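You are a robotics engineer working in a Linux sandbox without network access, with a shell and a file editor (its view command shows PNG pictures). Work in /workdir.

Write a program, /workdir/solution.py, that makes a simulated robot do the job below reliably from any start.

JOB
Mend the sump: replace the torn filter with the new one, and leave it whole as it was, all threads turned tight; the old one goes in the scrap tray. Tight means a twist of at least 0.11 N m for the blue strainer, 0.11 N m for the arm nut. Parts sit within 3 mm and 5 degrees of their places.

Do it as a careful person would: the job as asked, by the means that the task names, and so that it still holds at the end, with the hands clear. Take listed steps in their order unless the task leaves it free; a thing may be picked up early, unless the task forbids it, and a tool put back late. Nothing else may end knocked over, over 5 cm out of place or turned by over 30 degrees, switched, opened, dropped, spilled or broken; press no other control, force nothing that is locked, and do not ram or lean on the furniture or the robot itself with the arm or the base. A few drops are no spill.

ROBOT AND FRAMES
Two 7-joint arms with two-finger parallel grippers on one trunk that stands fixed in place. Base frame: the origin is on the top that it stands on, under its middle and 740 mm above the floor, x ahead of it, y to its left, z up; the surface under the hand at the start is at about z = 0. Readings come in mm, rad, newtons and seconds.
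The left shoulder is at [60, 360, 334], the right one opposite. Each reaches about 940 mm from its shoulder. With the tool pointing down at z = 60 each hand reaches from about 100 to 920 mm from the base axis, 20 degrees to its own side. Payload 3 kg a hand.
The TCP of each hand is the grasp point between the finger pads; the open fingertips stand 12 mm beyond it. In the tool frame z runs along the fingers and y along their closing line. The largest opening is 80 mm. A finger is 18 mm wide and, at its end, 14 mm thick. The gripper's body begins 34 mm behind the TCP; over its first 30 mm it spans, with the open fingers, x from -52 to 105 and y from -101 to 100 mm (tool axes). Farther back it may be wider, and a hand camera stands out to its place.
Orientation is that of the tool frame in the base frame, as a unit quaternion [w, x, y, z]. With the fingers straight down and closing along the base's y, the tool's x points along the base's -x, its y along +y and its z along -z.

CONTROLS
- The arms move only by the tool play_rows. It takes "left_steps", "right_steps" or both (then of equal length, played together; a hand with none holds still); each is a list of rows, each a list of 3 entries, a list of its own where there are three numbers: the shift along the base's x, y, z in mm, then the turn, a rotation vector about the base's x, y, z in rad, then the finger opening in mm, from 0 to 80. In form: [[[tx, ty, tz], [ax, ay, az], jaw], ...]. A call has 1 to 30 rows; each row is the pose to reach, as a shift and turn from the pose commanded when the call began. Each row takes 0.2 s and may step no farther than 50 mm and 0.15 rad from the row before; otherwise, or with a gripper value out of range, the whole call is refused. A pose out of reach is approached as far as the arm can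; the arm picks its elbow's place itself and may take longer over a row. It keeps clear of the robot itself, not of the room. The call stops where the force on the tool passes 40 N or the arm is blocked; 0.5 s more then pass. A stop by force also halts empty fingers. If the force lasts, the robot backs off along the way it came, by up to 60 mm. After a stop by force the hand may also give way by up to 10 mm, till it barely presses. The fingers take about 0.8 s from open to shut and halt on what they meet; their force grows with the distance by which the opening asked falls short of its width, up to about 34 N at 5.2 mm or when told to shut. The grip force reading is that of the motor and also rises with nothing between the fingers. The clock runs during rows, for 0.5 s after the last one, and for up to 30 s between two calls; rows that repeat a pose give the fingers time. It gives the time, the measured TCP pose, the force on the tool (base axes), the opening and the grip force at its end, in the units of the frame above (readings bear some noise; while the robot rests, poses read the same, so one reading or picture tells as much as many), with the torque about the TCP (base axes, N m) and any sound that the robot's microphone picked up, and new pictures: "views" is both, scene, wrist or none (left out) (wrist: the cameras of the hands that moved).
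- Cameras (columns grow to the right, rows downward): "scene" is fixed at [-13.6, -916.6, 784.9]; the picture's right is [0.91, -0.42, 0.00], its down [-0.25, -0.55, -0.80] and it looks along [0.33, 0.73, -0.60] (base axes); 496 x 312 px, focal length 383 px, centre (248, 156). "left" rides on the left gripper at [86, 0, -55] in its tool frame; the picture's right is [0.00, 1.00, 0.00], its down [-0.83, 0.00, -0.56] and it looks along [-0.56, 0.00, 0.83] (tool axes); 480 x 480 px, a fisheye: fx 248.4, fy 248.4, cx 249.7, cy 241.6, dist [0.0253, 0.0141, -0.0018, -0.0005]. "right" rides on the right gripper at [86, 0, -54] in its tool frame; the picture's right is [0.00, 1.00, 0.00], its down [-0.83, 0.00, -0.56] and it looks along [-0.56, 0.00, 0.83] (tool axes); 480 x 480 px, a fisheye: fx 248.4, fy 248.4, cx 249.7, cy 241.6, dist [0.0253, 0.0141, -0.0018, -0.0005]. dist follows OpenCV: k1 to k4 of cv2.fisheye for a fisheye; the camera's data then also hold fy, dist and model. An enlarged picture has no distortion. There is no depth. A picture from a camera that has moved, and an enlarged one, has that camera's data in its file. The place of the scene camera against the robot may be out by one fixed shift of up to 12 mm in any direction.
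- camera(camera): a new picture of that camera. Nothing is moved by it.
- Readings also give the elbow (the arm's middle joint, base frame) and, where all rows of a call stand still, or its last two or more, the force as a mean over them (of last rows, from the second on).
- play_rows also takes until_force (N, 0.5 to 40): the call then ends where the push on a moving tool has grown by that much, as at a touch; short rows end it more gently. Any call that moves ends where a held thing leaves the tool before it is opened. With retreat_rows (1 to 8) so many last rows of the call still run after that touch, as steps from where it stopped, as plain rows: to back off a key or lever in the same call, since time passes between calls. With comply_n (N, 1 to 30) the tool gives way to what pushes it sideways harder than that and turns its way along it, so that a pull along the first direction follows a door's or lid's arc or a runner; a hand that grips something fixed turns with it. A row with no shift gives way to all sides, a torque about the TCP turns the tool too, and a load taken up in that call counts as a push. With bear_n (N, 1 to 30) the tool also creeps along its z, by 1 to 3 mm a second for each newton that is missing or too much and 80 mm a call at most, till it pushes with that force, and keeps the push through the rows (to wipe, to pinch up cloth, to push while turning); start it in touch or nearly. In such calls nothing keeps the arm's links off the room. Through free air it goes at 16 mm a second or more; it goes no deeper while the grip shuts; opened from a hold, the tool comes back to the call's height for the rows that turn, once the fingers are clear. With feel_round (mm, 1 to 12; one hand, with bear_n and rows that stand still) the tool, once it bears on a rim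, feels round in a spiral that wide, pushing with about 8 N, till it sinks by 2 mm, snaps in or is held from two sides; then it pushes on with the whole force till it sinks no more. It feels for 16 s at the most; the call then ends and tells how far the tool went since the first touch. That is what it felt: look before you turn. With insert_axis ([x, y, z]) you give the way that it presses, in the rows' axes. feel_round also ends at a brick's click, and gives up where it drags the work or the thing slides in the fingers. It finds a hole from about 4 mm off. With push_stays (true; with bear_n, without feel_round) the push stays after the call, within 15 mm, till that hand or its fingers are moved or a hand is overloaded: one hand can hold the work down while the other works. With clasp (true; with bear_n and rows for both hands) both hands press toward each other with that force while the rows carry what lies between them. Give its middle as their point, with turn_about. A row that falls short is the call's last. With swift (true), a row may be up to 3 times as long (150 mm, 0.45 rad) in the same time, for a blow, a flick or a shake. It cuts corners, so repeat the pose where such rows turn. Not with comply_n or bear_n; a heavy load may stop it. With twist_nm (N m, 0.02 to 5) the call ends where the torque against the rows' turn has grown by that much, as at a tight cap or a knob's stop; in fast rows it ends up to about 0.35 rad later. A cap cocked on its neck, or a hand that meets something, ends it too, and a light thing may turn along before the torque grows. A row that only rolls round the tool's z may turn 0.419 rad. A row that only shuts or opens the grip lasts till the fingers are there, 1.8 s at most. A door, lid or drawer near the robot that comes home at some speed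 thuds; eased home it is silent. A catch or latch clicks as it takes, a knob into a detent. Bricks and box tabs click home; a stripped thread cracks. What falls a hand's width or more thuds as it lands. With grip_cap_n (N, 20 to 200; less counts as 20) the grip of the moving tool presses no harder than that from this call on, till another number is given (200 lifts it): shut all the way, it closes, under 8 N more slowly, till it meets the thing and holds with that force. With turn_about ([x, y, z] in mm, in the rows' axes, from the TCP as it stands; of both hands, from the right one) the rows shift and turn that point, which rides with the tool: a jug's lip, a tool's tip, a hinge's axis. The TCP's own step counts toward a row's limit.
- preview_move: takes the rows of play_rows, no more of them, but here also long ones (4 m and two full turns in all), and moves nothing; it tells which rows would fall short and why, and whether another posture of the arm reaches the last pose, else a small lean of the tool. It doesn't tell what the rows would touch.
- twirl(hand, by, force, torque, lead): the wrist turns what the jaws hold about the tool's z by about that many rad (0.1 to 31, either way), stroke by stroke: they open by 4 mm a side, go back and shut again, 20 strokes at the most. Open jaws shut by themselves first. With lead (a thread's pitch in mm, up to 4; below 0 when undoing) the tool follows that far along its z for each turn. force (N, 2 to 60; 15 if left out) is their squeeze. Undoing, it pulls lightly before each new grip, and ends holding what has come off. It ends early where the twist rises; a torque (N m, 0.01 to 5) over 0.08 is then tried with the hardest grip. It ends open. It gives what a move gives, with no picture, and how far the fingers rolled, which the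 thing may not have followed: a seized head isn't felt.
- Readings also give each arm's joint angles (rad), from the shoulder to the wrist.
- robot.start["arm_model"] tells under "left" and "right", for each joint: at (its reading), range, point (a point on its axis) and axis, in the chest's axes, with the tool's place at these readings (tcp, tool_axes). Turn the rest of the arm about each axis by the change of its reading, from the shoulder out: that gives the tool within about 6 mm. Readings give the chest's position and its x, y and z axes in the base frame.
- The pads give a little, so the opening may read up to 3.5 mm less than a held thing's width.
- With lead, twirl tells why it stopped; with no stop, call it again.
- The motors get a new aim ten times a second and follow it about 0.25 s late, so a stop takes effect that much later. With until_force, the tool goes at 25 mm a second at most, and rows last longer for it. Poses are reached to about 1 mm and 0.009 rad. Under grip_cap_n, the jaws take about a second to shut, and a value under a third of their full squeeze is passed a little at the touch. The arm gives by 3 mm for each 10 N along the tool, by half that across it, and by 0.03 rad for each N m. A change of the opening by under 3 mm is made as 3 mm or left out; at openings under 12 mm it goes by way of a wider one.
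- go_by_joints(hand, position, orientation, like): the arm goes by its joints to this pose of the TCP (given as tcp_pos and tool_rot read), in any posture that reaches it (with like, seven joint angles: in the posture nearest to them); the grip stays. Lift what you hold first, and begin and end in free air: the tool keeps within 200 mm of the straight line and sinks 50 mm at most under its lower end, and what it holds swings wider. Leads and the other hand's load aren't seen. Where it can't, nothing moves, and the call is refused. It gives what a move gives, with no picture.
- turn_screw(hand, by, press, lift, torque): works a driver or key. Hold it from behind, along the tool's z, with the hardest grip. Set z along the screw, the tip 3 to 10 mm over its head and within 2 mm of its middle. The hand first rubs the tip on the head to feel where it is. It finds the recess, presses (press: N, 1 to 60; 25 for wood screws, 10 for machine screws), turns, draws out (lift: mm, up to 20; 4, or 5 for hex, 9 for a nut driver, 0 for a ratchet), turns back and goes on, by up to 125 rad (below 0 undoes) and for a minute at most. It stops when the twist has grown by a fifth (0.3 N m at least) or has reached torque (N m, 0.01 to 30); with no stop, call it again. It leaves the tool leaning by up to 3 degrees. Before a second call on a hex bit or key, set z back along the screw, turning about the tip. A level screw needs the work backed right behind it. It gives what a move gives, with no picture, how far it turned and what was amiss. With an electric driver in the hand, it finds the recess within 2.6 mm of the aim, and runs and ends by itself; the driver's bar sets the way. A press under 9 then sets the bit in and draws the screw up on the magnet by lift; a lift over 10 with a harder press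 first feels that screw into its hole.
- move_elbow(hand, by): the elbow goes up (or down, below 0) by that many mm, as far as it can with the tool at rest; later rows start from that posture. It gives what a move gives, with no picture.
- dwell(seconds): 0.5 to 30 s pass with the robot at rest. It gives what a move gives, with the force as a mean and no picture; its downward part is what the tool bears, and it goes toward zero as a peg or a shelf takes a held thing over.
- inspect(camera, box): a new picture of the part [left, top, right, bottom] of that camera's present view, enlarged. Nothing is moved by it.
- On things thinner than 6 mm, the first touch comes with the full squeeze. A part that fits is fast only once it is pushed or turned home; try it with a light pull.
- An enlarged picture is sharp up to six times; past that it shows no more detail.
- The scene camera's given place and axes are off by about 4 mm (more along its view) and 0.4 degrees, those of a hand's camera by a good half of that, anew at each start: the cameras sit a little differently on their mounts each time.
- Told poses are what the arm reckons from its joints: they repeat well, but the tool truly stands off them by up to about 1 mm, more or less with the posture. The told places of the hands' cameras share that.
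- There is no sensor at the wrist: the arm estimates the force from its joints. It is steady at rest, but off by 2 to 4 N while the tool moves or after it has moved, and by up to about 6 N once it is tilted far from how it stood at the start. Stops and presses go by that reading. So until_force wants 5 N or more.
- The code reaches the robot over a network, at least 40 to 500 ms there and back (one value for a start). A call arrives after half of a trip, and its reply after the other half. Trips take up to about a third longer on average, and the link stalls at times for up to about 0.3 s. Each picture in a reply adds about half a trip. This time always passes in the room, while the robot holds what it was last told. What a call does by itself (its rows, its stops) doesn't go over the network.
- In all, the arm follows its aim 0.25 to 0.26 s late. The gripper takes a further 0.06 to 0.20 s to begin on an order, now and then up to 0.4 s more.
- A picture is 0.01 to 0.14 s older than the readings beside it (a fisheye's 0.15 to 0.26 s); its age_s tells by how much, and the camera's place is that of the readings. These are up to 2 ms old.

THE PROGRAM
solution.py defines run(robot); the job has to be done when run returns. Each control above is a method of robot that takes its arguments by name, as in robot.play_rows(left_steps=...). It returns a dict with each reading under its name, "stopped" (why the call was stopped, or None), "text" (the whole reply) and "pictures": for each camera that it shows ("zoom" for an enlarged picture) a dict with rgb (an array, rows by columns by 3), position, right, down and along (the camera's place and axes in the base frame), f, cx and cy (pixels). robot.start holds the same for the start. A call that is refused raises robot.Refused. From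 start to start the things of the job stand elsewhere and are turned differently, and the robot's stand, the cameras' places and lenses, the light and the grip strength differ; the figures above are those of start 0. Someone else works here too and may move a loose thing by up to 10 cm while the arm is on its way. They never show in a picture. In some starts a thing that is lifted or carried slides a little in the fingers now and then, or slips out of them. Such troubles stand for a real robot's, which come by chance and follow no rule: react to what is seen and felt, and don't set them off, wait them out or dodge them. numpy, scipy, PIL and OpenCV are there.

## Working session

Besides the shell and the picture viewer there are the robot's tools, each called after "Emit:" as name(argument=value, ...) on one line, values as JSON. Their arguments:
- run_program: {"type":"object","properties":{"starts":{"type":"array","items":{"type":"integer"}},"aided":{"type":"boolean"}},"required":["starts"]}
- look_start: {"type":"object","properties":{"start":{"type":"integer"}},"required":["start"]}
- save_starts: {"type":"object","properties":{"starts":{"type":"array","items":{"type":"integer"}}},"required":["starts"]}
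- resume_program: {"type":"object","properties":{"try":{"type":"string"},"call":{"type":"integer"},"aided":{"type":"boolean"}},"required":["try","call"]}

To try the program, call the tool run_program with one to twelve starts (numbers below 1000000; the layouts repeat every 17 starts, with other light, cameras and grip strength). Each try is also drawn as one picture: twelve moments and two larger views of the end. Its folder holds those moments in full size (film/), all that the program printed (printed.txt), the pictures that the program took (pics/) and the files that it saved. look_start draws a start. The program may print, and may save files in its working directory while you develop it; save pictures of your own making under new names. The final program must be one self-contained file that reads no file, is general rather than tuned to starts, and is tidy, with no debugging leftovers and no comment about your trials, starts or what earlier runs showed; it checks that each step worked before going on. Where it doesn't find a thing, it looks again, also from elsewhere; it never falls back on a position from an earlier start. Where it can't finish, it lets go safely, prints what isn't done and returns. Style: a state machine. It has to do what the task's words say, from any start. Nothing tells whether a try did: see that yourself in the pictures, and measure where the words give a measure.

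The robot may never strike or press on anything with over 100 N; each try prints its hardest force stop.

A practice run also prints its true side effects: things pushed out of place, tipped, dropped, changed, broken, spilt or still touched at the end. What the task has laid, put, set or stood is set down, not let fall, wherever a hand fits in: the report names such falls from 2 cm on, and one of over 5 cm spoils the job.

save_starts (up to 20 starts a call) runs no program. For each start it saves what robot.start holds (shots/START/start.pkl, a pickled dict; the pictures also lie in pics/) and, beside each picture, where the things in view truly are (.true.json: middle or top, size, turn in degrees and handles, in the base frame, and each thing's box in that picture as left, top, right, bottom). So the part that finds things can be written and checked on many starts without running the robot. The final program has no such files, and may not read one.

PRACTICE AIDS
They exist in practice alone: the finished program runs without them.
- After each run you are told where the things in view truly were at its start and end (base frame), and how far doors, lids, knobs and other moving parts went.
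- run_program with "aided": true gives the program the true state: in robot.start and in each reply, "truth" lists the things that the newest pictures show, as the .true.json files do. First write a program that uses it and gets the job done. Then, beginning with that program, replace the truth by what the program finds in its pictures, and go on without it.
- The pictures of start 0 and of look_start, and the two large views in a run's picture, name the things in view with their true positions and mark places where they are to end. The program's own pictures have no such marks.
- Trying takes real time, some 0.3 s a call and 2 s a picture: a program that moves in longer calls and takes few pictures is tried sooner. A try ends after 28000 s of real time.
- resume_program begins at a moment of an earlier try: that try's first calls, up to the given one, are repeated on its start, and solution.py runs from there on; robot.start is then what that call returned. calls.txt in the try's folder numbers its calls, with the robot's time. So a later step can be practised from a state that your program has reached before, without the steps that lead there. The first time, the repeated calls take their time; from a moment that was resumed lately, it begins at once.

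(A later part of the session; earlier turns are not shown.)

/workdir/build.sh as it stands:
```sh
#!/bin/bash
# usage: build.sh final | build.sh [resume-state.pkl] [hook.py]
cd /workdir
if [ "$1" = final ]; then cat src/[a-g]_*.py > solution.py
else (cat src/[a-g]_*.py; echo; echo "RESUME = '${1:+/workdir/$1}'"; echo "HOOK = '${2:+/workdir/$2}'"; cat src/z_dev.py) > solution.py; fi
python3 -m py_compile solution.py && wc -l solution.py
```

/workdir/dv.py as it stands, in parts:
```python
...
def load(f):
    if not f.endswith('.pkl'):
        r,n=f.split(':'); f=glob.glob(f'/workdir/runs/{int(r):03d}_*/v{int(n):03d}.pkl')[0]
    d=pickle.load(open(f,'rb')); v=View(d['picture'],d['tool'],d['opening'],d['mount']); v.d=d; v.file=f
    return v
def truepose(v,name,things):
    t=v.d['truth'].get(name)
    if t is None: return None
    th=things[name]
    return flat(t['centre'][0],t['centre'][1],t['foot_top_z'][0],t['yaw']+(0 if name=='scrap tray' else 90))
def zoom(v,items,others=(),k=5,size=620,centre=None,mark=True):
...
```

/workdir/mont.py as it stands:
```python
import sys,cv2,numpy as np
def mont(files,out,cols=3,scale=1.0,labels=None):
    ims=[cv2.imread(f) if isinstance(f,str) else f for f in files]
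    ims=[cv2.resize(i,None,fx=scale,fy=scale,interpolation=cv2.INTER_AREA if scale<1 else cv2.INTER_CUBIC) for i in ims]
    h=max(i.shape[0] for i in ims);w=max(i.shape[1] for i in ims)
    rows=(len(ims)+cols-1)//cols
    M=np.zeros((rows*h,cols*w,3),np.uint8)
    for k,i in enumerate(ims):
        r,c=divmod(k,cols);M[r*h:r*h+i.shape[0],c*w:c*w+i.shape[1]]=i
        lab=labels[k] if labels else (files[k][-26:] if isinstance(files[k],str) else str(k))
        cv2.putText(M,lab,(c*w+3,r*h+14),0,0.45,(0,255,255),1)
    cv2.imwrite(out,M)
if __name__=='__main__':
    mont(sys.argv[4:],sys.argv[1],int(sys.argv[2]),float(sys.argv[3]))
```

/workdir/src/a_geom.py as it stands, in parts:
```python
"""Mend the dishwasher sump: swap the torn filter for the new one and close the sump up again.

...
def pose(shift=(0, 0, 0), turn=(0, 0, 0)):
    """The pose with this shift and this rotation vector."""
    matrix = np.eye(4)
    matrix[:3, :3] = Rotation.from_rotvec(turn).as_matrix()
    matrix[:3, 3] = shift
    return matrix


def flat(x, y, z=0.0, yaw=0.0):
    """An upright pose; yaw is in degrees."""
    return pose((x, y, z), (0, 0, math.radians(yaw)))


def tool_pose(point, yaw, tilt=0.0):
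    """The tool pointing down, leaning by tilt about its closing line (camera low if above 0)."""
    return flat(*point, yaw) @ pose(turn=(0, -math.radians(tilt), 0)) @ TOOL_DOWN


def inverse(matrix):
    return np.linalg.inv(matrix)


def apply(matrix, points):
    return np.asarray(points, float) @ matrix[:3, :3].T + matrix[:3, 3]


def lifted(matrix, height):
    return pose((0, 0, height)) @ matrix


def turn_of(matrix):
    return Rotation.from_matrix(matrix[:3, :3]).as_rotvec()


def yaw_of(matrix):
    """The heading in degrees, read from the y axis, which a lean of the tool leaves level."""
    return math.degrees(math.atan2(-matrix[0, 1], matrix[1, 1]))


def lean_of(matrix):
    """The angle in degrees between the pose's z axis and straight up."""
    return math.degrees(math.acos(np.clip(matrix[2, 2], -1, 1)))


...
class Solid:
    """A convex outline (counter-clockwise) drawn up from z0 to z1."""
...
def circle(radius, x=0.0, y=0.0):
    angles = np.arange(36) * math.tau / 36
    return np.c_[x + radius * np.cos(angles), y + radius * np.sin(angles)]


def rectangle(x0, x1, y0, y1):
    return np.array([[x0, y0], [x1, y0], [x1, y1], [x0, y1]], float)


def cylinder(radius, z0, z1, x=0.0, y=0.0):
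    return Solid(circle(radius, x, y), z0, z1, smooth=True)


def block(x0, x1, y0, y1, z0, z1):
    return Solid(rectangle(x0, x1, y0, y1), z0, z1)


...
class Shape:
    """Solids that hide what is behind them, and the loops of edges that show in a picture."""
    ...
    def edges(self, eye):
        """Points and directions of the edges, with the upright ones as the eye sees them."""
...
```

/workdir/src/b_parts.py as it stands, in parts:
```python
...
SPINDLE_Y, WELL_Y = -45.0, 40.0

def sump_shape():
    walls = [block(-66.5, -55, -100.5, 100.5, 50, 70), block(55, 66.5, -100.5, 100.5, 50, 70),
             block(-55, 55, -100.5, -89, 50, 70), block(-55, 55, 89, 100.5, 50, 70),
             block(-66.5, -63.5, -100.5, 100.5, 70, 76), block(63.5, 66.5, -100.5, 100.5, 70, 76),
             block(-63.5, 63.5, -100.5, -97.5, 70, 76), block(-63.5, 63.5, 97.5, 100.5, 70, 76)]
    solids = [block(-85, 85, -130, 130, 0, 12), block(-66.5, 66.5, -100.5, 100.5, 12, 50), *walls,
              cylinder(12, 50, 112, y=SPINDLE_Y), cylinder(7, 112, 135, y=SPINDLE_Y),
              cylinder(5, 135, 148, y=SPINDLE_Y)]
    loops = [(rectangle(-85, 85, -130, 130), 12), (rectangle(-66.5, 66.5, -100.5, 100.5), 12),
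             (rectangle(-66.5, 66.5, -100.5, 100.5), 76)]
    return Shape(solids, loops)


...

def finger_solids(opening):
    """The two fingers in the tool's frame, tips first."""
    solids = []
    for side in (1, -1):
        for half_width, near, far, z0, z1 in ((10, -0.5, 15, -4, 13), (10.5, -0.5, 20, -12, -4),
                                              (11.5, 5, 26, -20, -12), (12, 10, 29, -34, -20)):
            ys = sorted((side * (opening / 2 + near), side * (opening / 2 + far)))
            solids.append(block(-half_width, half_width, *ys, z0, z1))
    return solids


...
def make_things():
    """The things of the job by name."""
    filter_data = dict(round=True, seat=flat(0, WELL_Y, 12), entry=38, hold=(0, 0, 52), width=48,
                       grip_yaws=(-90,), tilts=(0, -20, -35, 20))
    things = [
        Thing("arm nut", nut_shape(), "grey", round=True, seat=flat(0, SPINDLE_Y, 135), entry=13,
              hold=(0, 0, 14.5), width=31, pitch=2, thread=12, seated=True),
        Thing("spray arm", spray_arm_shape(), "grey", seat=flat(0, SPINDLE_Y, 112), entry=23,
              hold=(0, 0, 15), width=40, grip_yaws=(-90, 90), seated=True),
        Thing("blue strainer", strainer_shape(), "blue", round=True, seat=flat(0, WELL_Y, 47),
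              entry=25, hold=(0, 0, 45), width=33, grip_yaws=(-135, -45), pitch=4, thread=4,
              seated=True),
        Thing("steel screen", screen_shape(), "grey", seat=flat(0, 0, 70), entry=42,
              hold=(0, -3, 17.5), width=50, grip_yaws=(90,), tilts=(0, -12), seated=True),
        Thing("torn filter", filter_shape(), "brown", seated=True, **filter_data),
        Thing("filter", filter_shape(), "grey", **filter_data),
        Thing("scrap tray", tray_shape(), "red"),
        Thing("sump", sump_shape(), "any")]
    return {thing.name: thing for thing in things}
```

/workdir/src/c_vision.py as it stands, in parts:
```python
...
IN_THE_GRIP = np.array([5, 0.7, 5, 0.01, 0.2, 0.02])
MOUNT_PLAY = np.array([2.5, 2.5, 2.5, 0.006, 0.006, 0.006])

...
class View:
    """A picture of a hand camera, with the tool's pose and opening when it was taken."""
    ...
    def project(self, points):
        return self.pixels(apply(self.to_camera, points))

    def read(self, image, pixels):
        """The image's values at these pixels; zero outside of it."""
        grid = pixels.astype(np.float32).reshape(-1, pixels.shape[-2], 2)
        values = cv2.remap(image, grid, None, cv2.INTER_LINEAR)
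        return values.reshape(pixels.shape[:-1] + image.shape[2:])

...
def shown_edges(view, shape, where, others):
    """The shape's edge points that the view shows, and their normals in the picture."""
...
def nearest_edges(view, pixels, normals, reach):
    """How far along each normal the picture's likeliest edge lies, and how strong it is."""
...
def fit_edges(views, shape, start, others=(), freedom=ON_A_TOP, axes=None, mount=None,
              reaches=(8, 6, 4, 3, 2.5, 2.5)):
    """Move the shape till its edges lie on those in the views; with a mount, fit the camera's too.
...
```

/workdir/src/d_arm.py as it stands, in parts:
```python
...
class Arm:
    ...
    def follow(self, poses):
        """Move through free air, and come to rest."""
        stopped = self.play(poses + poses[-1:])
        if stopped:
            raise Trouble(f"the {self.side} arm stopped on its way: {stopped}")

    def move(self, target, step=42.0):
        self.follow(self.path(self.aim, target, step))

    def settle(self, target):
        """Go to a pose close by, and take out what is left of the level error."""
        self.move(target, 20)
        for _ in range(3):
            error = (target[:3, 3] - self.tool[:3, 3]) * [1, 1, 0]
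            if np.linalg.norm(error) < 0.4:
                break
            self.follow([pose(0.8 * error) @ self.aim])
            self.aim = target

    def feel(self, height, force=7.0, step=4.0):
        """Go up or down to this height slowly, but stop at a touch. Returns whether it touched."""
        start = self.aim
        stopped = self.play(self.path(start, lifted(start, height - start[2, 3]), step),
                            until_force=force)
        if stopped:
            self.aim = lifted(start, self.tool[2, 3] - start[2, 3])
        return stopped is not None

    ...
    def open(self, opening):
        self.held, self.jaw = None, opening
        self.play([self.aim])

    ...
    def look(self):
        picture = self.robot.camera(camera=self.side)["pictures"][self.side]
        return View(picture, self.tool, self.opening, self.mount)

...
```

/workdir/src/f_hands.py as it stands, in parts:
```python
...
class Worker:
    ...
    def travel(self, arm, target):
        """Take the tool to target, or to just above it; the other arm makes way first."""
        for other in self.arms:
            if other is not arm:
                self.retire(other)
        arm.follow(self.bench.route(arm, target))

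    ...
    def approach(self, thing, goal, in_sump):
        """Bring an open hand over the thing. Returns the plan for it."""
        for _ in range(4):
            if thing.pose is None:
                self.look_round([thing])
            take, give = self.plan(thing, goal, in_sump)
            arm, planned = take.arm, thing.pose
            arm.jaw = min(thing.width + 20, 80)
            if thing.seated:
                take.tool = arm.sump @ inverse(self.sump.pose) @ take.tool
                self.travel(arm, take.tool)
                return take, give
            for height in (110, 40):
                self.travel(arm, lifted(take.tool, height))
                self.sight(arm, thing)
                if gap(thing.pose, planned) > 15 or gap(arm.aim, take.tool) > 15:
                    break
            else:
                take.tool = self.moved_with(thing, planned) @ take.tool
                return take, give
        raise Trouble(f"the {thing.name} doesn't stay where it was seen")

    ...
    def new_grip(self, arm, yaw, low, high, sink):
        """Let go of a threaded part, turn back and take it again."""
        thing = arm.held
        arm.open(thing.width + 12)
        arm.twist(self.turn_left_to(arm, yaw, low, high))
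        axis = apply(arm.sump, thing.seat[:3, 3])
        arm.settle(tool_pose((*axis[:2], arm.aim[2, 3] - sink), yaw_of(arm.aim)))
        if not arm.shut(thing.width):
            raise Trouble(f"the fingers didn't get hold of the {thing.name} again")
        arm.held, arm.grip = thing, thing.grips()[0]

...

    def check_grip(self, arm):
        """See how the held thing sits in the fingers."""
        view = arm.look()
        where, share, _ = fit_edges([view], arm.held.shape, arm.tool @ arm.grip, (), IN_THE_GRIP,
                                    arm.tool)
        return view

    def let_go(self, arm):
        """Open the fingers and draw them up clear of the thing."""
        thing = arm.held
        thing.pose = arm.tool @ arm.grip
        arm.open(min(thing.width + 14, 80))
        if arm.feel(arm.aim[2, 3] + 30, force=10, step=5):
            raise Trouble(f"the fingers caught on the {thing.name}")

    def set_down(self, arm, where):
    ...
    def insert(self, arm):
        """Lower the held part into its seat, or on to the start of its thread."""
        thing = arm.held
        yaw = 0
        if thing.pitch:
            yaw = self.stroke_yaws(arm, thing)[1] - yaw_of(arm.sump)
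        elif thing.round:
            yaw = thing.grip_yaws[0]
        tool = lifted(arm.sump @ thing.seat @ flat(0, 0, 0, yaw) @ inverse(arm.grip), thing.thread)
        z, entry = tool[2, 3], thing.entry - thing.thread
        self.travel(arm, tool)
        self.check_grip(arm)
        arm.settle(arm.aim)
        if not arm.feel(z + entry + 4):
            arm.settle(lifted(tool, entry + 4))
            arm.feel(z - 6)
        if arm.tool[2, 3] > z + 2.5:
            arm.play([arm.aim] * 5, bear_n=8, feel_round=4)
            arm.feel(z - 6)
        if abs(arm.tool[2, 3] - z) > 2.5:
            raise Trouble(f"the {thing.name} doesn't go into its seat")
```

View /workdir/tmp/a.png

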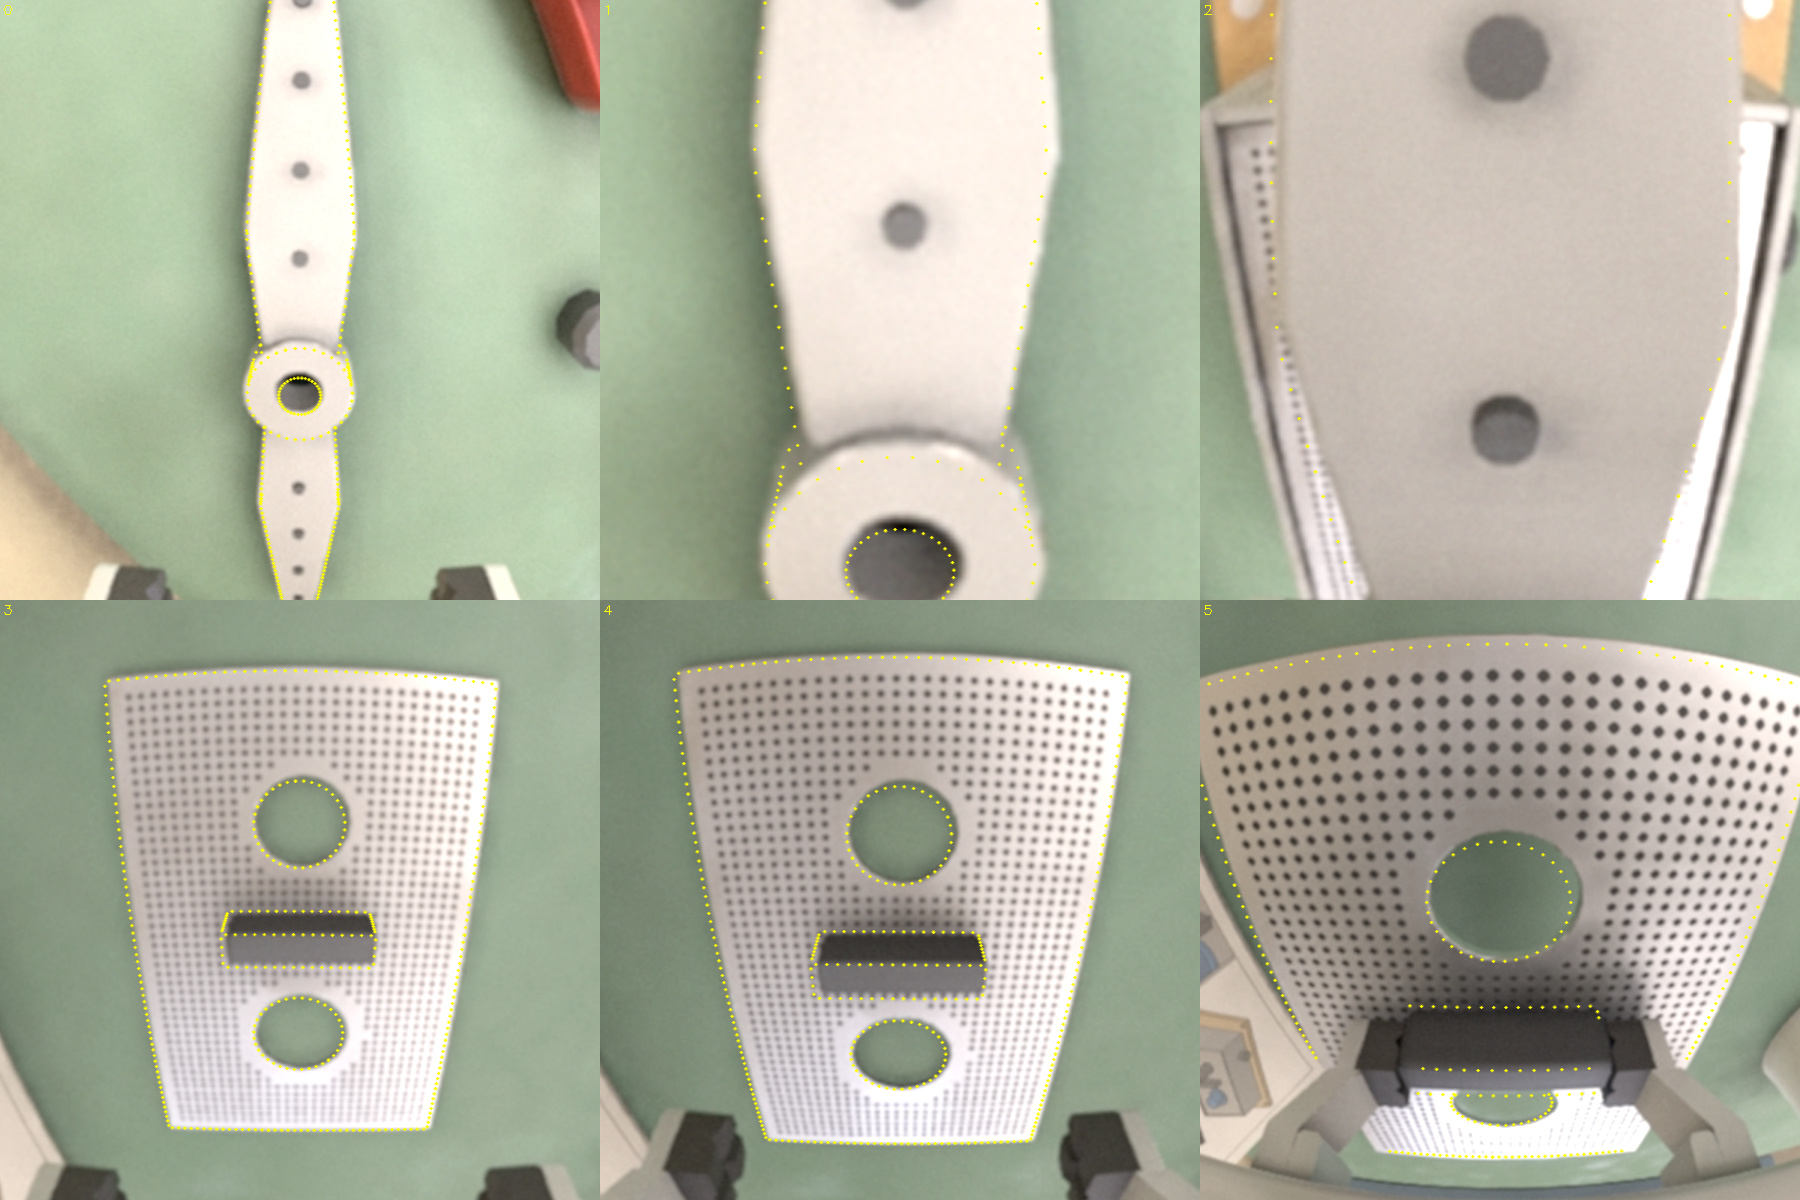

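View /workdir/tmp/b.png

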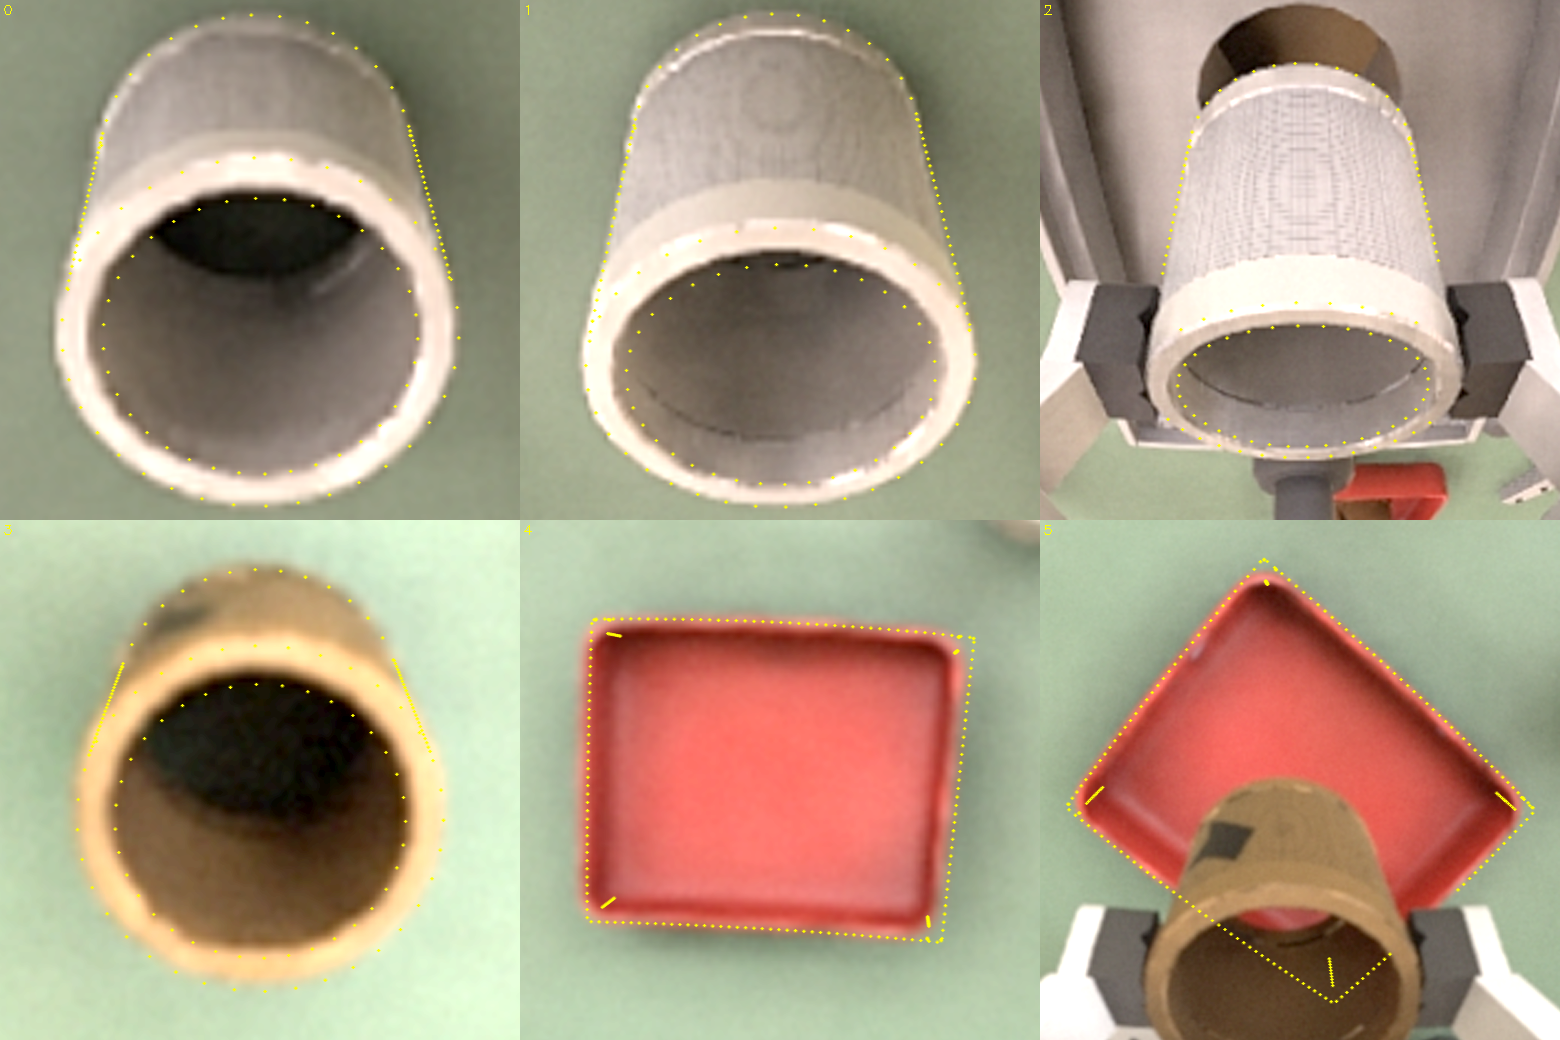

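```bash
cd /workdir && cat > fitdims.py <<'EOF'
exec(open('dv.py').read())
T=make_things()
def rounded(x,y,r):
    a=np.radians(np.arange(0,91,22.5))
    return np.concatenate([np.c_[sx*(x-r)+r*np.cos(a+k*math.pi/2), sy*(y-r)+r*np.sin(a+k*math.pi/2)] for k,(sx,sy) in enumerate([(1,1),(-1,1),(-1,-1),(1,-1)])])
def nut(p):
    return Shape([cylinder(p['r'],0,p['h']),cylinder(p['rt'],p['h'],p['H'])],[(circle(p['r']),0),(circle(p['r']),p['h']),(circle(p['rt']),p['H'])])
def strainer(p):
    return Shape([cylinder(p['rb'],0,p['z0']),cylinder(p['rf'],p['z0'],p['z1']),cylinder(p['rk'],p['z1'],p['H'])],
      [(circle(p['rb']),0),(circle(p['rf']),p['z0']),(circle(p['rf']),p['z1']),(circle(p['rk']),p['z1']),(circle(p['rk']),p['H'])])
def arm(p):
    b=np.array([[p['w0'],15],[p['w1'],p['y1']],[p['w2'],p['L']],[-p['w2'],p['L']],[-p['w1'],p['y1']],[-p['w0'],15]],float)
    return Shape([cylinder(p['r'],0,p['H']),Solid(b,p['z0'],p['z1']),Solid(-b,p['z0'],p['z1'])],[(circle(p['r']),p['H']),(circle(p['ri']),p['H']),(b,p['z1']),(-b,p['z1'])])
def screen(p):
    pl,fin=rectangle(-p['x'],p['x'],-p['y'],p['y']),rectangle(-p['fx'],p['fx'],p['f0'],p['f1'])
    return Shape([Solid(pl,0,2),Solid(fin,2,p['H'])],[(pl,2),(fin,2),(fin,p['H']),(circle(p['rw'],y=p['yw']),2),(circle(p['rs'],y=p['ys']),2)])
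def filt(p):
    return Shape([cylinder(p['r0'],0,5),cylinder(p['rm'],5,48),cylinder(p['r'],48,p['H'])],[(circle(p['r0']),0),(circle(p['r']),p['H']),(circle(p['ri']),p['H'])])
def tray(p):
    top=rounded(p['x'],p['y'],p['c'])
    return Shape([Solid(rounded(p['xb'],p['yb'],8),0,4)],[(top,p['H'])])
def sump(p):
    X,Yy,H=p['X'],p['Y'],p['H']; xi,yi=p['xi'],p['yi']
    walls=[block(-X,-55,-Yy,Yy,50,70),block(55,X,-Yy,Yy,50,70),block(-55,55,-Yy,-89,50,70),block(-55,55,89,Yy,50,70),
      block(-X,-xi,-Yy,Yy,70,H),block(xi,X,-Yy,Yy,70,H),block(-xi,xi,-Yy,-yi,70,H),block(-xi,xi,yi,Yy,70,H)]
    return Shape([block(-p['bx'],p['bx'],-p['by'],p['by'],0,p['bh']),block(-X,X,-Yy,Yy,p['bh'],50),*walls,cylinder(12,50,112,y=-45),cylinder(7,112,135,y=-45),cylinder(5,135,148,y=-45)],
      [(rectangle(-p['bx'],p['bx'],-p['by'],p['by']),p['bh']),(rectangle(-X,X,-Yy,Yy),p['bh']),(rectangle(-X,X,-Yy,Yy),H),(circle(p['rw'],y=p['yw']),p['zw'])])
MODELS={'arm nut':(nut,dict(r=15.7,h=14,rt=11.7,H=21)),
 'blue strainer':(strainer,dict(rb=15,z0=25,z1=29,rf=25,rk=16.5,H=50)),
 'spray arm':(arm,dict(w0=13.5,w1=18,y1=60,w2=8,L=150,r=20,H=22,ri=8.5,z0=6,z1=18)),
 'steel screen':(screen,dict(x=61,y=95,fx=25,f0=-14,f1=-2,H=21,rw=18,yw=40,rs=15.5,ys=-45)),
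 'filter':(filt,dict(r0=24,rm=23,r=24,H=57,ri=20.3)),'torn filter':(filt,dict(r0=24,rm=23,r=24,H=57,ri=20.3)),
 'scrap tray':(tray,dict(x=65,y=55,c=10,H=28,xb=60,yb=50)),
 'sump':(sump,dict(X=66.5,Y=100.5,H=76,xi=63.5,yi=97.5,bx=85,by=130,bh=12,rw=25.5,yw=40,zw=50))}
def gather(runs,name):
    out=[]
    for r in runs:
        fs=sorted(glob.glob(f'runs/{r:03d}_*/v*.pkl')); ds=[pickle.load(open(f,'rb')) for f in fs]
        mounts={d['side']:d['mount'] for d in ds}
        S=next((d['truth']['steel screen']['centre'] for d in ds if 'steel screen' in d['truth'] and 'steel screen' in d['seated']),None)
        for f,d in zip(fs,ds):
            if name!='sump' and name not in d['truth']: continue
            v=View(d['picture'],d['tool'],d['opening'],mounts[d['side']]); v.d=d; v.file=f
            w=flat(S[0],S[1]) if name=='sump' else truepose(v,name,T)
            if name!='sump' and d['truth'][name].get('tilt',0)>1: continue
            if np.linalg.norm(w[:3,3]-v.eye)>380: continue
            oth=[(T[k].shape,p) for k,p in d['poses'].items() if p is not None and k!=name]
            if d['held'] and d['held']!=name: oth.append((T[d['held']].shape,d['tool']@d['grip']))
            out.append((v,w,oth))
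    return out
def fitdims(name,runs,verbose=True):
    f,p=MODELS[name]; p=dict(p); p0=dict(p); keys=list(p); data=gather(runs,name)
    offs=np.zeros((len(data),4))
    for reach in (4,3,2.5,2,2):
        sh=f(p); A=[];b=[];W=[];n=len(keys)+4*len(data); shares=[]
        for i,(v,w,oth) in enumerate(data):
            place=lambda o:pose(o[:3])@w@flat(0,0,0,o[3])
            wh=place(offs[i]); eye=apply(inverse(wh),v.eye); allp,_=sh.edges(eye)
            pts,px,nr=shown_edges(v,sh,wh,oth)
            if len(pts)<25: shares.append(0); continue
            idx=np.array([np.argmin(((allp-q)**2).sum(1)) for q in pts])
            off,st=nearest_edges(v,px,nr,reach); J=np.zeros((len(pts),n))
            for k,key in enumerate(keys):
                for e in (1e-3,-1e-3):
                    q,_=f({**p,key:p[key]+e}).edges(eye)
                    if len(q)==len(allp): J[:,k]=((v.project(apply(wh,q[idx]))-px)*nr).sum(1)/e; break
            for k in range(4):
                o=offs[i].copy();o[k]+=1e-3; J[:,len(keys)+4*i+k]=((v.project(apply(place(o),pts))-px)*nr).sum(1)/1e-3
            A.append(J);b.append(off);W.append(np.minimum(st/0.06,1)**2/(1+(off/(reach/2))**2)**2*0.2); shares.append(np.mean((abs(off)<1)&(st>0.025)))
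        A=np.concatenate(A);b=np.concatenate(b);W=np.concatenate(W)
        sig=np.r_[np.full(len(keys),2.0),np.tile([.6,.6,.3,.5],len(data))]; cur=np.r_[[p[k]-p0[k] for k in keys],offs.ravel()]
        Hs=A.T@(W[:,None]*A)+np.diag(1/sig**2); d=np.linalg.solve(Hs,A.T@(W*b)-cur/sig**2)
        for k,key in enumerate(keys): p[key]+=d[k]
        offs+=d[len(keys):].reshape(-1,4)
    sd=np.sqrt(np.diag(np.linalg.inv(Hs)))
    print(name,len(data),'views',' '.join(f'{k}={p[k]:.2f}({sd[i]:.2f})' for i,k in enumerate(keys)),'share',np.round(np.median([s for s in shares if s]),2),'offs rms',np.round(offs.std(0),2),np.round(offs.mean(0),2))
    return p,data,offs
if __name__=='__main__':
    runs=[int(x) for x in sys.argv[1].split(',')]
    for name in (sys.argv[2:] or MODELS): fitdims(name,runs)
EOF
time python3 fitdims.py 15
```

```text
arm nut 31 views r=15.58(0.07) h=15.55(0.21) rt=11.91(0.09) H=20.51(0.19) share 0.86 offs rms [0.35 0.26 0.06 0.  ] [-0.15 -0.27  0.01  0.  ]
blue strainer 32 views rb=14.17(0.28) z0=25.66(0.37) z1=28.83(0.27) rf=25.06(0.11) rk=16.31(0.10) H=49.31(0.21) share 0.69 offs rms [0.2  0.19 0.05 0.  ] [-0.08 -0.    0.    0.  ]
spray arm 29 views w0=13.67(0.15) w1=19.15(0.08) y1=60.52(0.52) w2=8.23(0.17) L=149.56(0.45) r=20.96(0.10) H=21.35(0.22) ri=8.57(0.12) z0=6.00(2.00) z1=15.47(0.22) share 0.68 offs rms [0.23 0.23 0.06 0.11] [-0.16 -0.12 -0.   -0.04]
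steel screen 27 views x=61.14(0.06) y=95.54(0.09) fx=24.43(0.14) f0=-12.85(0.16) f1=-2.19(0.20) H=19.47(0.21) rw=18.17(0.18) yw=39.66(0.32) rs=15.55(0.10) ys=-45.68(0.17) share 0.88 offs rms [0.45 0.26 0.16 0.1 ] [-0.19 -0.09  0.06  0.05]
filter 31 views r0=24.25(0.19) rm=23.79(0.09) r=24.24(0.11) H=56.75(0.17) ri=19.86(0.12) share 0.92 offs rms [0.34 0.23 0.08 0.  ] [0.08 0.01 0.   0.  ]
torn filter 14 views r0=23.74(0.23) rm=23.78(0.12) r=23.96(0.15) H=56.79(0.20) ri=19.80(0.14) share 0.8 offs rms [0.59 0.33 0.11 0.  ] [ 0.29 -0.05  0.01 -0.  ]
scrap tray 19 views x=64.42(0.22) y=54.79(0.17) c=10.31(0.98) H=27.97(0.28) xb=60.00(2.00) yb=50.00(2.00) share 0.79 offs rms [0.22 0.24 0.03 0.1 ] [ 0.02 -0.08 -0.    0.03]
sump 35 views X=66.06(0.07) Y=100.12(0.09) H=76.66(0.14) xi=62.63(0.36) yi=97.09(0.69) bx=85.29(0.09) by=130.28(0.11) bh=10.92(0.20) rw=24.86(0.36) yw=40.55(0.53) zw=50.18(0.68) share 0.9 offs rms [0.5  0.52 0.1  0.12] [-0.01 -0.03 -0.    0.02]
real	0m22.254s
user	0m25.406s
sys	0m0.759s
```

```bash
cd /workdir && python3 - <<'EOF'
p='src/a_geom.py'; s=open(p).read()
s=s.replace('''def cylinder(radius''','''def rounded_rectangle(half_x, half_y, radius):
    angles = np.radians([quarter + part for quarter in (0, 90, 180, 270) for part in (1, 45, 89)])
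    outward = np.c_[np.cos(angles), np.sin(angles)]
    return np.sign(outward) * [half_x - radius, half_y - radius] + radius * outward


def cylinder(radius''')
open(p,'w').write(s)
p='src/b_parts.py'; s=open(p).read()
a=s.index('def sump_shape'); b=s.index('def finger_solids')
s=s[:a]+'''def frame(half_x, half_y, wall, z0, z1):
    """Four walls round a hollow."""
    x, y = half_x - wall, half_y - wall
    return [block(-half_x, -x, -half_y, half_y, z0, z1), block(x, half_x, -half_y, half_y, z0, z1),
            block(-x, x, -half_y, -y, z0, z1), block(-x, x, y, half_y, z0, z1)]


def sump_shape():
    board, box = rectangle(-85.2, 85.2, -130.2, 130.2), rectangle(-66, 66, -100, 100)
    solids = [Solid(board, 0, 11.2), Solid(box, 11.2, 50), *frame(66, 100, 11, 50, 70),
              *frame(66, 100, 3, 70, 76.5), cylinder(12, 50, 112, y=SPINDLE_Y),
              cylinder(7, 112, 135, y=SPINDLE_Y), cylinder(5, 135, 148, y=SPINDLE_Y)]
    return Shape(solids, [(board, 11.2), (box, 11.2), (box, 76.5), (circle(25, y=WELL_Y), 50)])


def nut_shape():
    return Shape([cylinder(15.6, 0, 15.3), cylinder(11.9, 15.3, 20.7)],
                 [(circle(15.6), 0), (circle(15.6), 15.3), (circle(11.9), 20.7)])


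def spray_arm_shape():
    blade = np.array([[13.6, 15], [19, 60], [8.2, 150], [-8.2, 150], [-19, 60], [-13.6, 15]])
    return Shape([cylinder(20.8, 0, 21.5), Solid(blade, 5, 15.5), Solid(-blade, 5, 15.5)],
                 [(circle(20.8), 21.5), (circle(8.5), 21.5), (blade, 15.5), (-blade, 15.5)])


def strainer_shape():
    return Shape([cylinder(14.2, 0, 25.5), cylinder(25, 25.5, 29), cylinder(16.3, 29, 49.5)],
                 [(circle(14.2), 0), (circle(25), 25.5), (circle(25), 29), (circle(16.3), 29),
                  (circle(16.3), 49.5)])


def screen_shape():
    plate, fin = rectangle(-61, 61, -95.3, 95.3), rectangle(-24.6, 24.6, -12.8, -2.2)
    return Shape([Solid(plate, 0, 2), Solid(fin, 2, 20)],
                 [(plate, 2), (fin, 2), (fin, 20), (circle(18.1, y=WELL_Y), 2),
                  (circle(15.5, y=SPINDLE_Y), 2)])


def filter_shape():
    return Shape([cylinder(24, 0, 56.8)], [(circle(24), 0), (circle(24), 56.8), (circle(19.9), 56.8)])


def tray_shape():
    return Shape([block(-60, 60, -50, 50, 0, 4), *frame(63, 53, 4, 4, 27.5)],
                 [(rounded_rectangle(64.6, 54.8, 10), 28)])


'''+s[b:]
open(p,'w').write(s)

p='src/d_arm.py'; s=open(p).read()
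a=s.index('    def settle'); b=s.index('    def feel')
s=s[:a]+'''    def settle(self, target):
        """Go to a pose close by, and take out what is left of the level error and the lean."""
        if not np.allclose(self.aim, target, atol=1e-3):
            self.move(target, 20)
        for _ in range(2):
            shift = (target[:3, 3] - self.tool[:3, 3]) * [1, 1, 0]
            turn = turn_of(target @ inverse(self.tool))
            if np.linalg.norm(shift) < 0.65 and np.linalg.norm(turn) < 0.008:
                break
            corrected = pose(turn=0.7 * turn) @ self.aim
            corrected[:3, 3] = self.aim[:3, 3] + 0.6 * shift
            self.follow([corrected])
            self.aim = target

'''+s[b:]
open(p,'w').write(s)

p='src/f_hands.py'; s=open(p).read()
s=s.replace('''                self.travel(arm, take.tool)
                return take, give''','''                self.travel(arm, lifted(take.tool, 45))
                return take, give''')
s=s.replace("arm.settle(tool_pose((*axis[:2], arm.aim[2, 3] - sink), yaw_of(arm.aim)))","arm.move(tool_pose((*axis[:2], arm.aim[2, 3] - sink), yaw_of(arm.aim)))")
open(p,'w').write(s)
EOF
cat > ev_grip.py <<'EOF'
exec(open('dv.py').read())
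T=make_things()
for r in sys.argv[1].split(','):
  for f in sorted(glob.glob(f'runs/{int(r):03d}_*/v*.pkl')):
    d=pickle.load(open(f,'rb'))
    if not d['held'] or d['held'] not in d['truth']: continue
    v=load(f); th=T[d['held']]; t=d['truth'][th.name]
    start=d['tool']@d['grip']
    w,share,_=fit_edges([v],th.shape,start,(),IN_THE_GRIP,d['tool'])
    mid=[0,0,t['size'][2]/2]; inv=inverse(d['tool'])
    c=apply(inv,t['centre'])
    print(f[5:8],f[-7:-4],th.name[:9].ljust(9),'share %.2f'%share,'nominal err',np.round(apply(inv,apply(start,mid))-c,1),'fit err',np.round(apply(inv,apply(w,mid))-c,1),'lean fit %.1f true %d'%(lean_of(w),t['tilt']),np.round(np.degrees(turn_of(inv@w@inverse(d['grip']))),1))
EOF
python3 ev_grip.py 15; ./build.sh
```

```text
015 150 arm nut   share 0.92 nominal err [-0.9  0.7 -0.2] fit err [-0.3  0.5  0.6] lean fit 0.8 true 0 [ 0.   0.7 -0. ]
015 163 spray arm share 0.86 nominal err [1.1 0.3 0.1] fit err [ 1.4  0.4 -0.5] lean fit 0.6 true 0 [ 0.1 -0.5 -0.1]
015 207 blue stra share 0.74 nominal err [-0.7 -0.3  0.5] fit err [-0.9 -0.   0.7] lean fit 1.8 true 0 [ 0.  -1.8  0. ]
015 223 steel scr share 0.82 nominal err [1.2 1.7 0.1] fit err [ 1.3  1.6 -0.4] lean fit 0.5 true 0 [ 0.6 -0.4  0.2]
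015 238 torn filt share 0.74 nominal err [ 0.5  0.  -0.5] fit err [ 0.7  0.3 -0.1] lean fit 0.3 true 0 [ 0.  -0.3 -0. ]
015 255 torn filt share 0.94 nominal err [0.1 1.  0.9] fit err [0.4 0.4 0.7] lean fit 0.4 true 0 [ 0.4 -0.6  0.6]
015 272 filter    share 0.89 nominal err [ 1.5 -0.2 -0.3] fit err [ 0.8 -0.1  0.3] lean fit 1.0 true 0 [ 0.   1.3 -0.1]
015 286 filter    share 0.70 nominal err [-0.3 -0.2  0.4] fit err [ 0.1 -0.1 -0. ] lean fit 1.1 true 0 [-0.3  0.9  0. ]
015 309 steel scr share 0.85 nominal err [0.9 0.9 0.8] fit err [ 1.   0.8 -0.4] lean fit 0.4 true 0 [ 0.2 -0.7  0.4]
015 336 blue stra share 0.76 nominal err [ 1.9 -0.2 -0.5] fit err [-0.2  0.3  0.2] lean fit 1.5 true 0 [ 0.1 -1.2  0. ]
015 388 spray arm share 0.86 nominal err [ 3.   0.7 -0.2] fit err [ 1.5  0.6 -0.1] lean fit 0.9 true 0 [ 0.2 -1.2  0.3]
015 414 arm nut   share 0.84 nominal err [ 2.6 -0.7 -0.1] fit err [-1.4  0.3  1. ] lean fit 0.5 true 0 [ 0.1  0.6 -0. ]
1394 solution.py
```

```bash
cd /workdir && python3 - <<'EOF'
p='src/f_hands.py'; s=open(p).read()
a=s.index('    def check_grip'); b=s.index('    def let_go')
s=s[:a]+'''    def check_grip(self, arm):
        """See how the held thing sits in the fingers; it may have slid."""
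        view, thing = arm.look(), arm.held
        start = arm.tool @ arm.grip
        where, share, _ = fit_edges([view], thing.shape, start, (), IN_THE_GRIP, arm.tool,
                                    reaches=(14, 10, 8, 6, 4, 3, 2.5))
        if np.linalg.norm(turn_of(where @ inverse(start))) < 0.045:
            middle = pose(apply(where, thing.middle) - apply(start, thing.middle))
            where, share, _ = fit_edges([view], thing.shape, middle @ start, (), SHIFT_IN_THE_GRIP,
                                        arm.tool, reaches=(3, 2.5))
        if share > 0.45:
            arm.grip = inverse(arm.tool) @ where
        return view

'''+s[b:]
s=s.replace('''        tool = lifted(arm.sump @ thing.seat @ flat(0, 0, 0, yaw) @ inverse(arm.grip), thing.thread)
        z, entry = tool[2, 3], thing.entry - thing.thread
        self.travel(arm, tool)
        self.check_grip(arm)
        arm.settle(arm.aim)
''','''        place = lifted(arm.sump @ thing.seat @ flat(0, 0, 0, yaw), thing.thread)
        self.travel(arm, place @ inverse(arm.grip))
        self.check_grip(arm)
        tool = place @ inverse(arm.grip)
        z, entry = tool[2, 3], thing.entry - thing.thread
        arm.move(lifted(tool, arm.aim[2, 3] - z))
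''')
open(p,'w').write(s)
p='src/c_vision.py'; s=open(p).read()
s=s.replace('''MOUNT_PLAY =''','''SHIFT_IN_THE_GRIP = np.array([5, 0.3, 0.7, 1e-5, 1e-5, 1e-5])
MOUNT_PLAY =''')
open(p,'w').write(s)
EOF
./build.sh
```

```text
1403 solution.py
```

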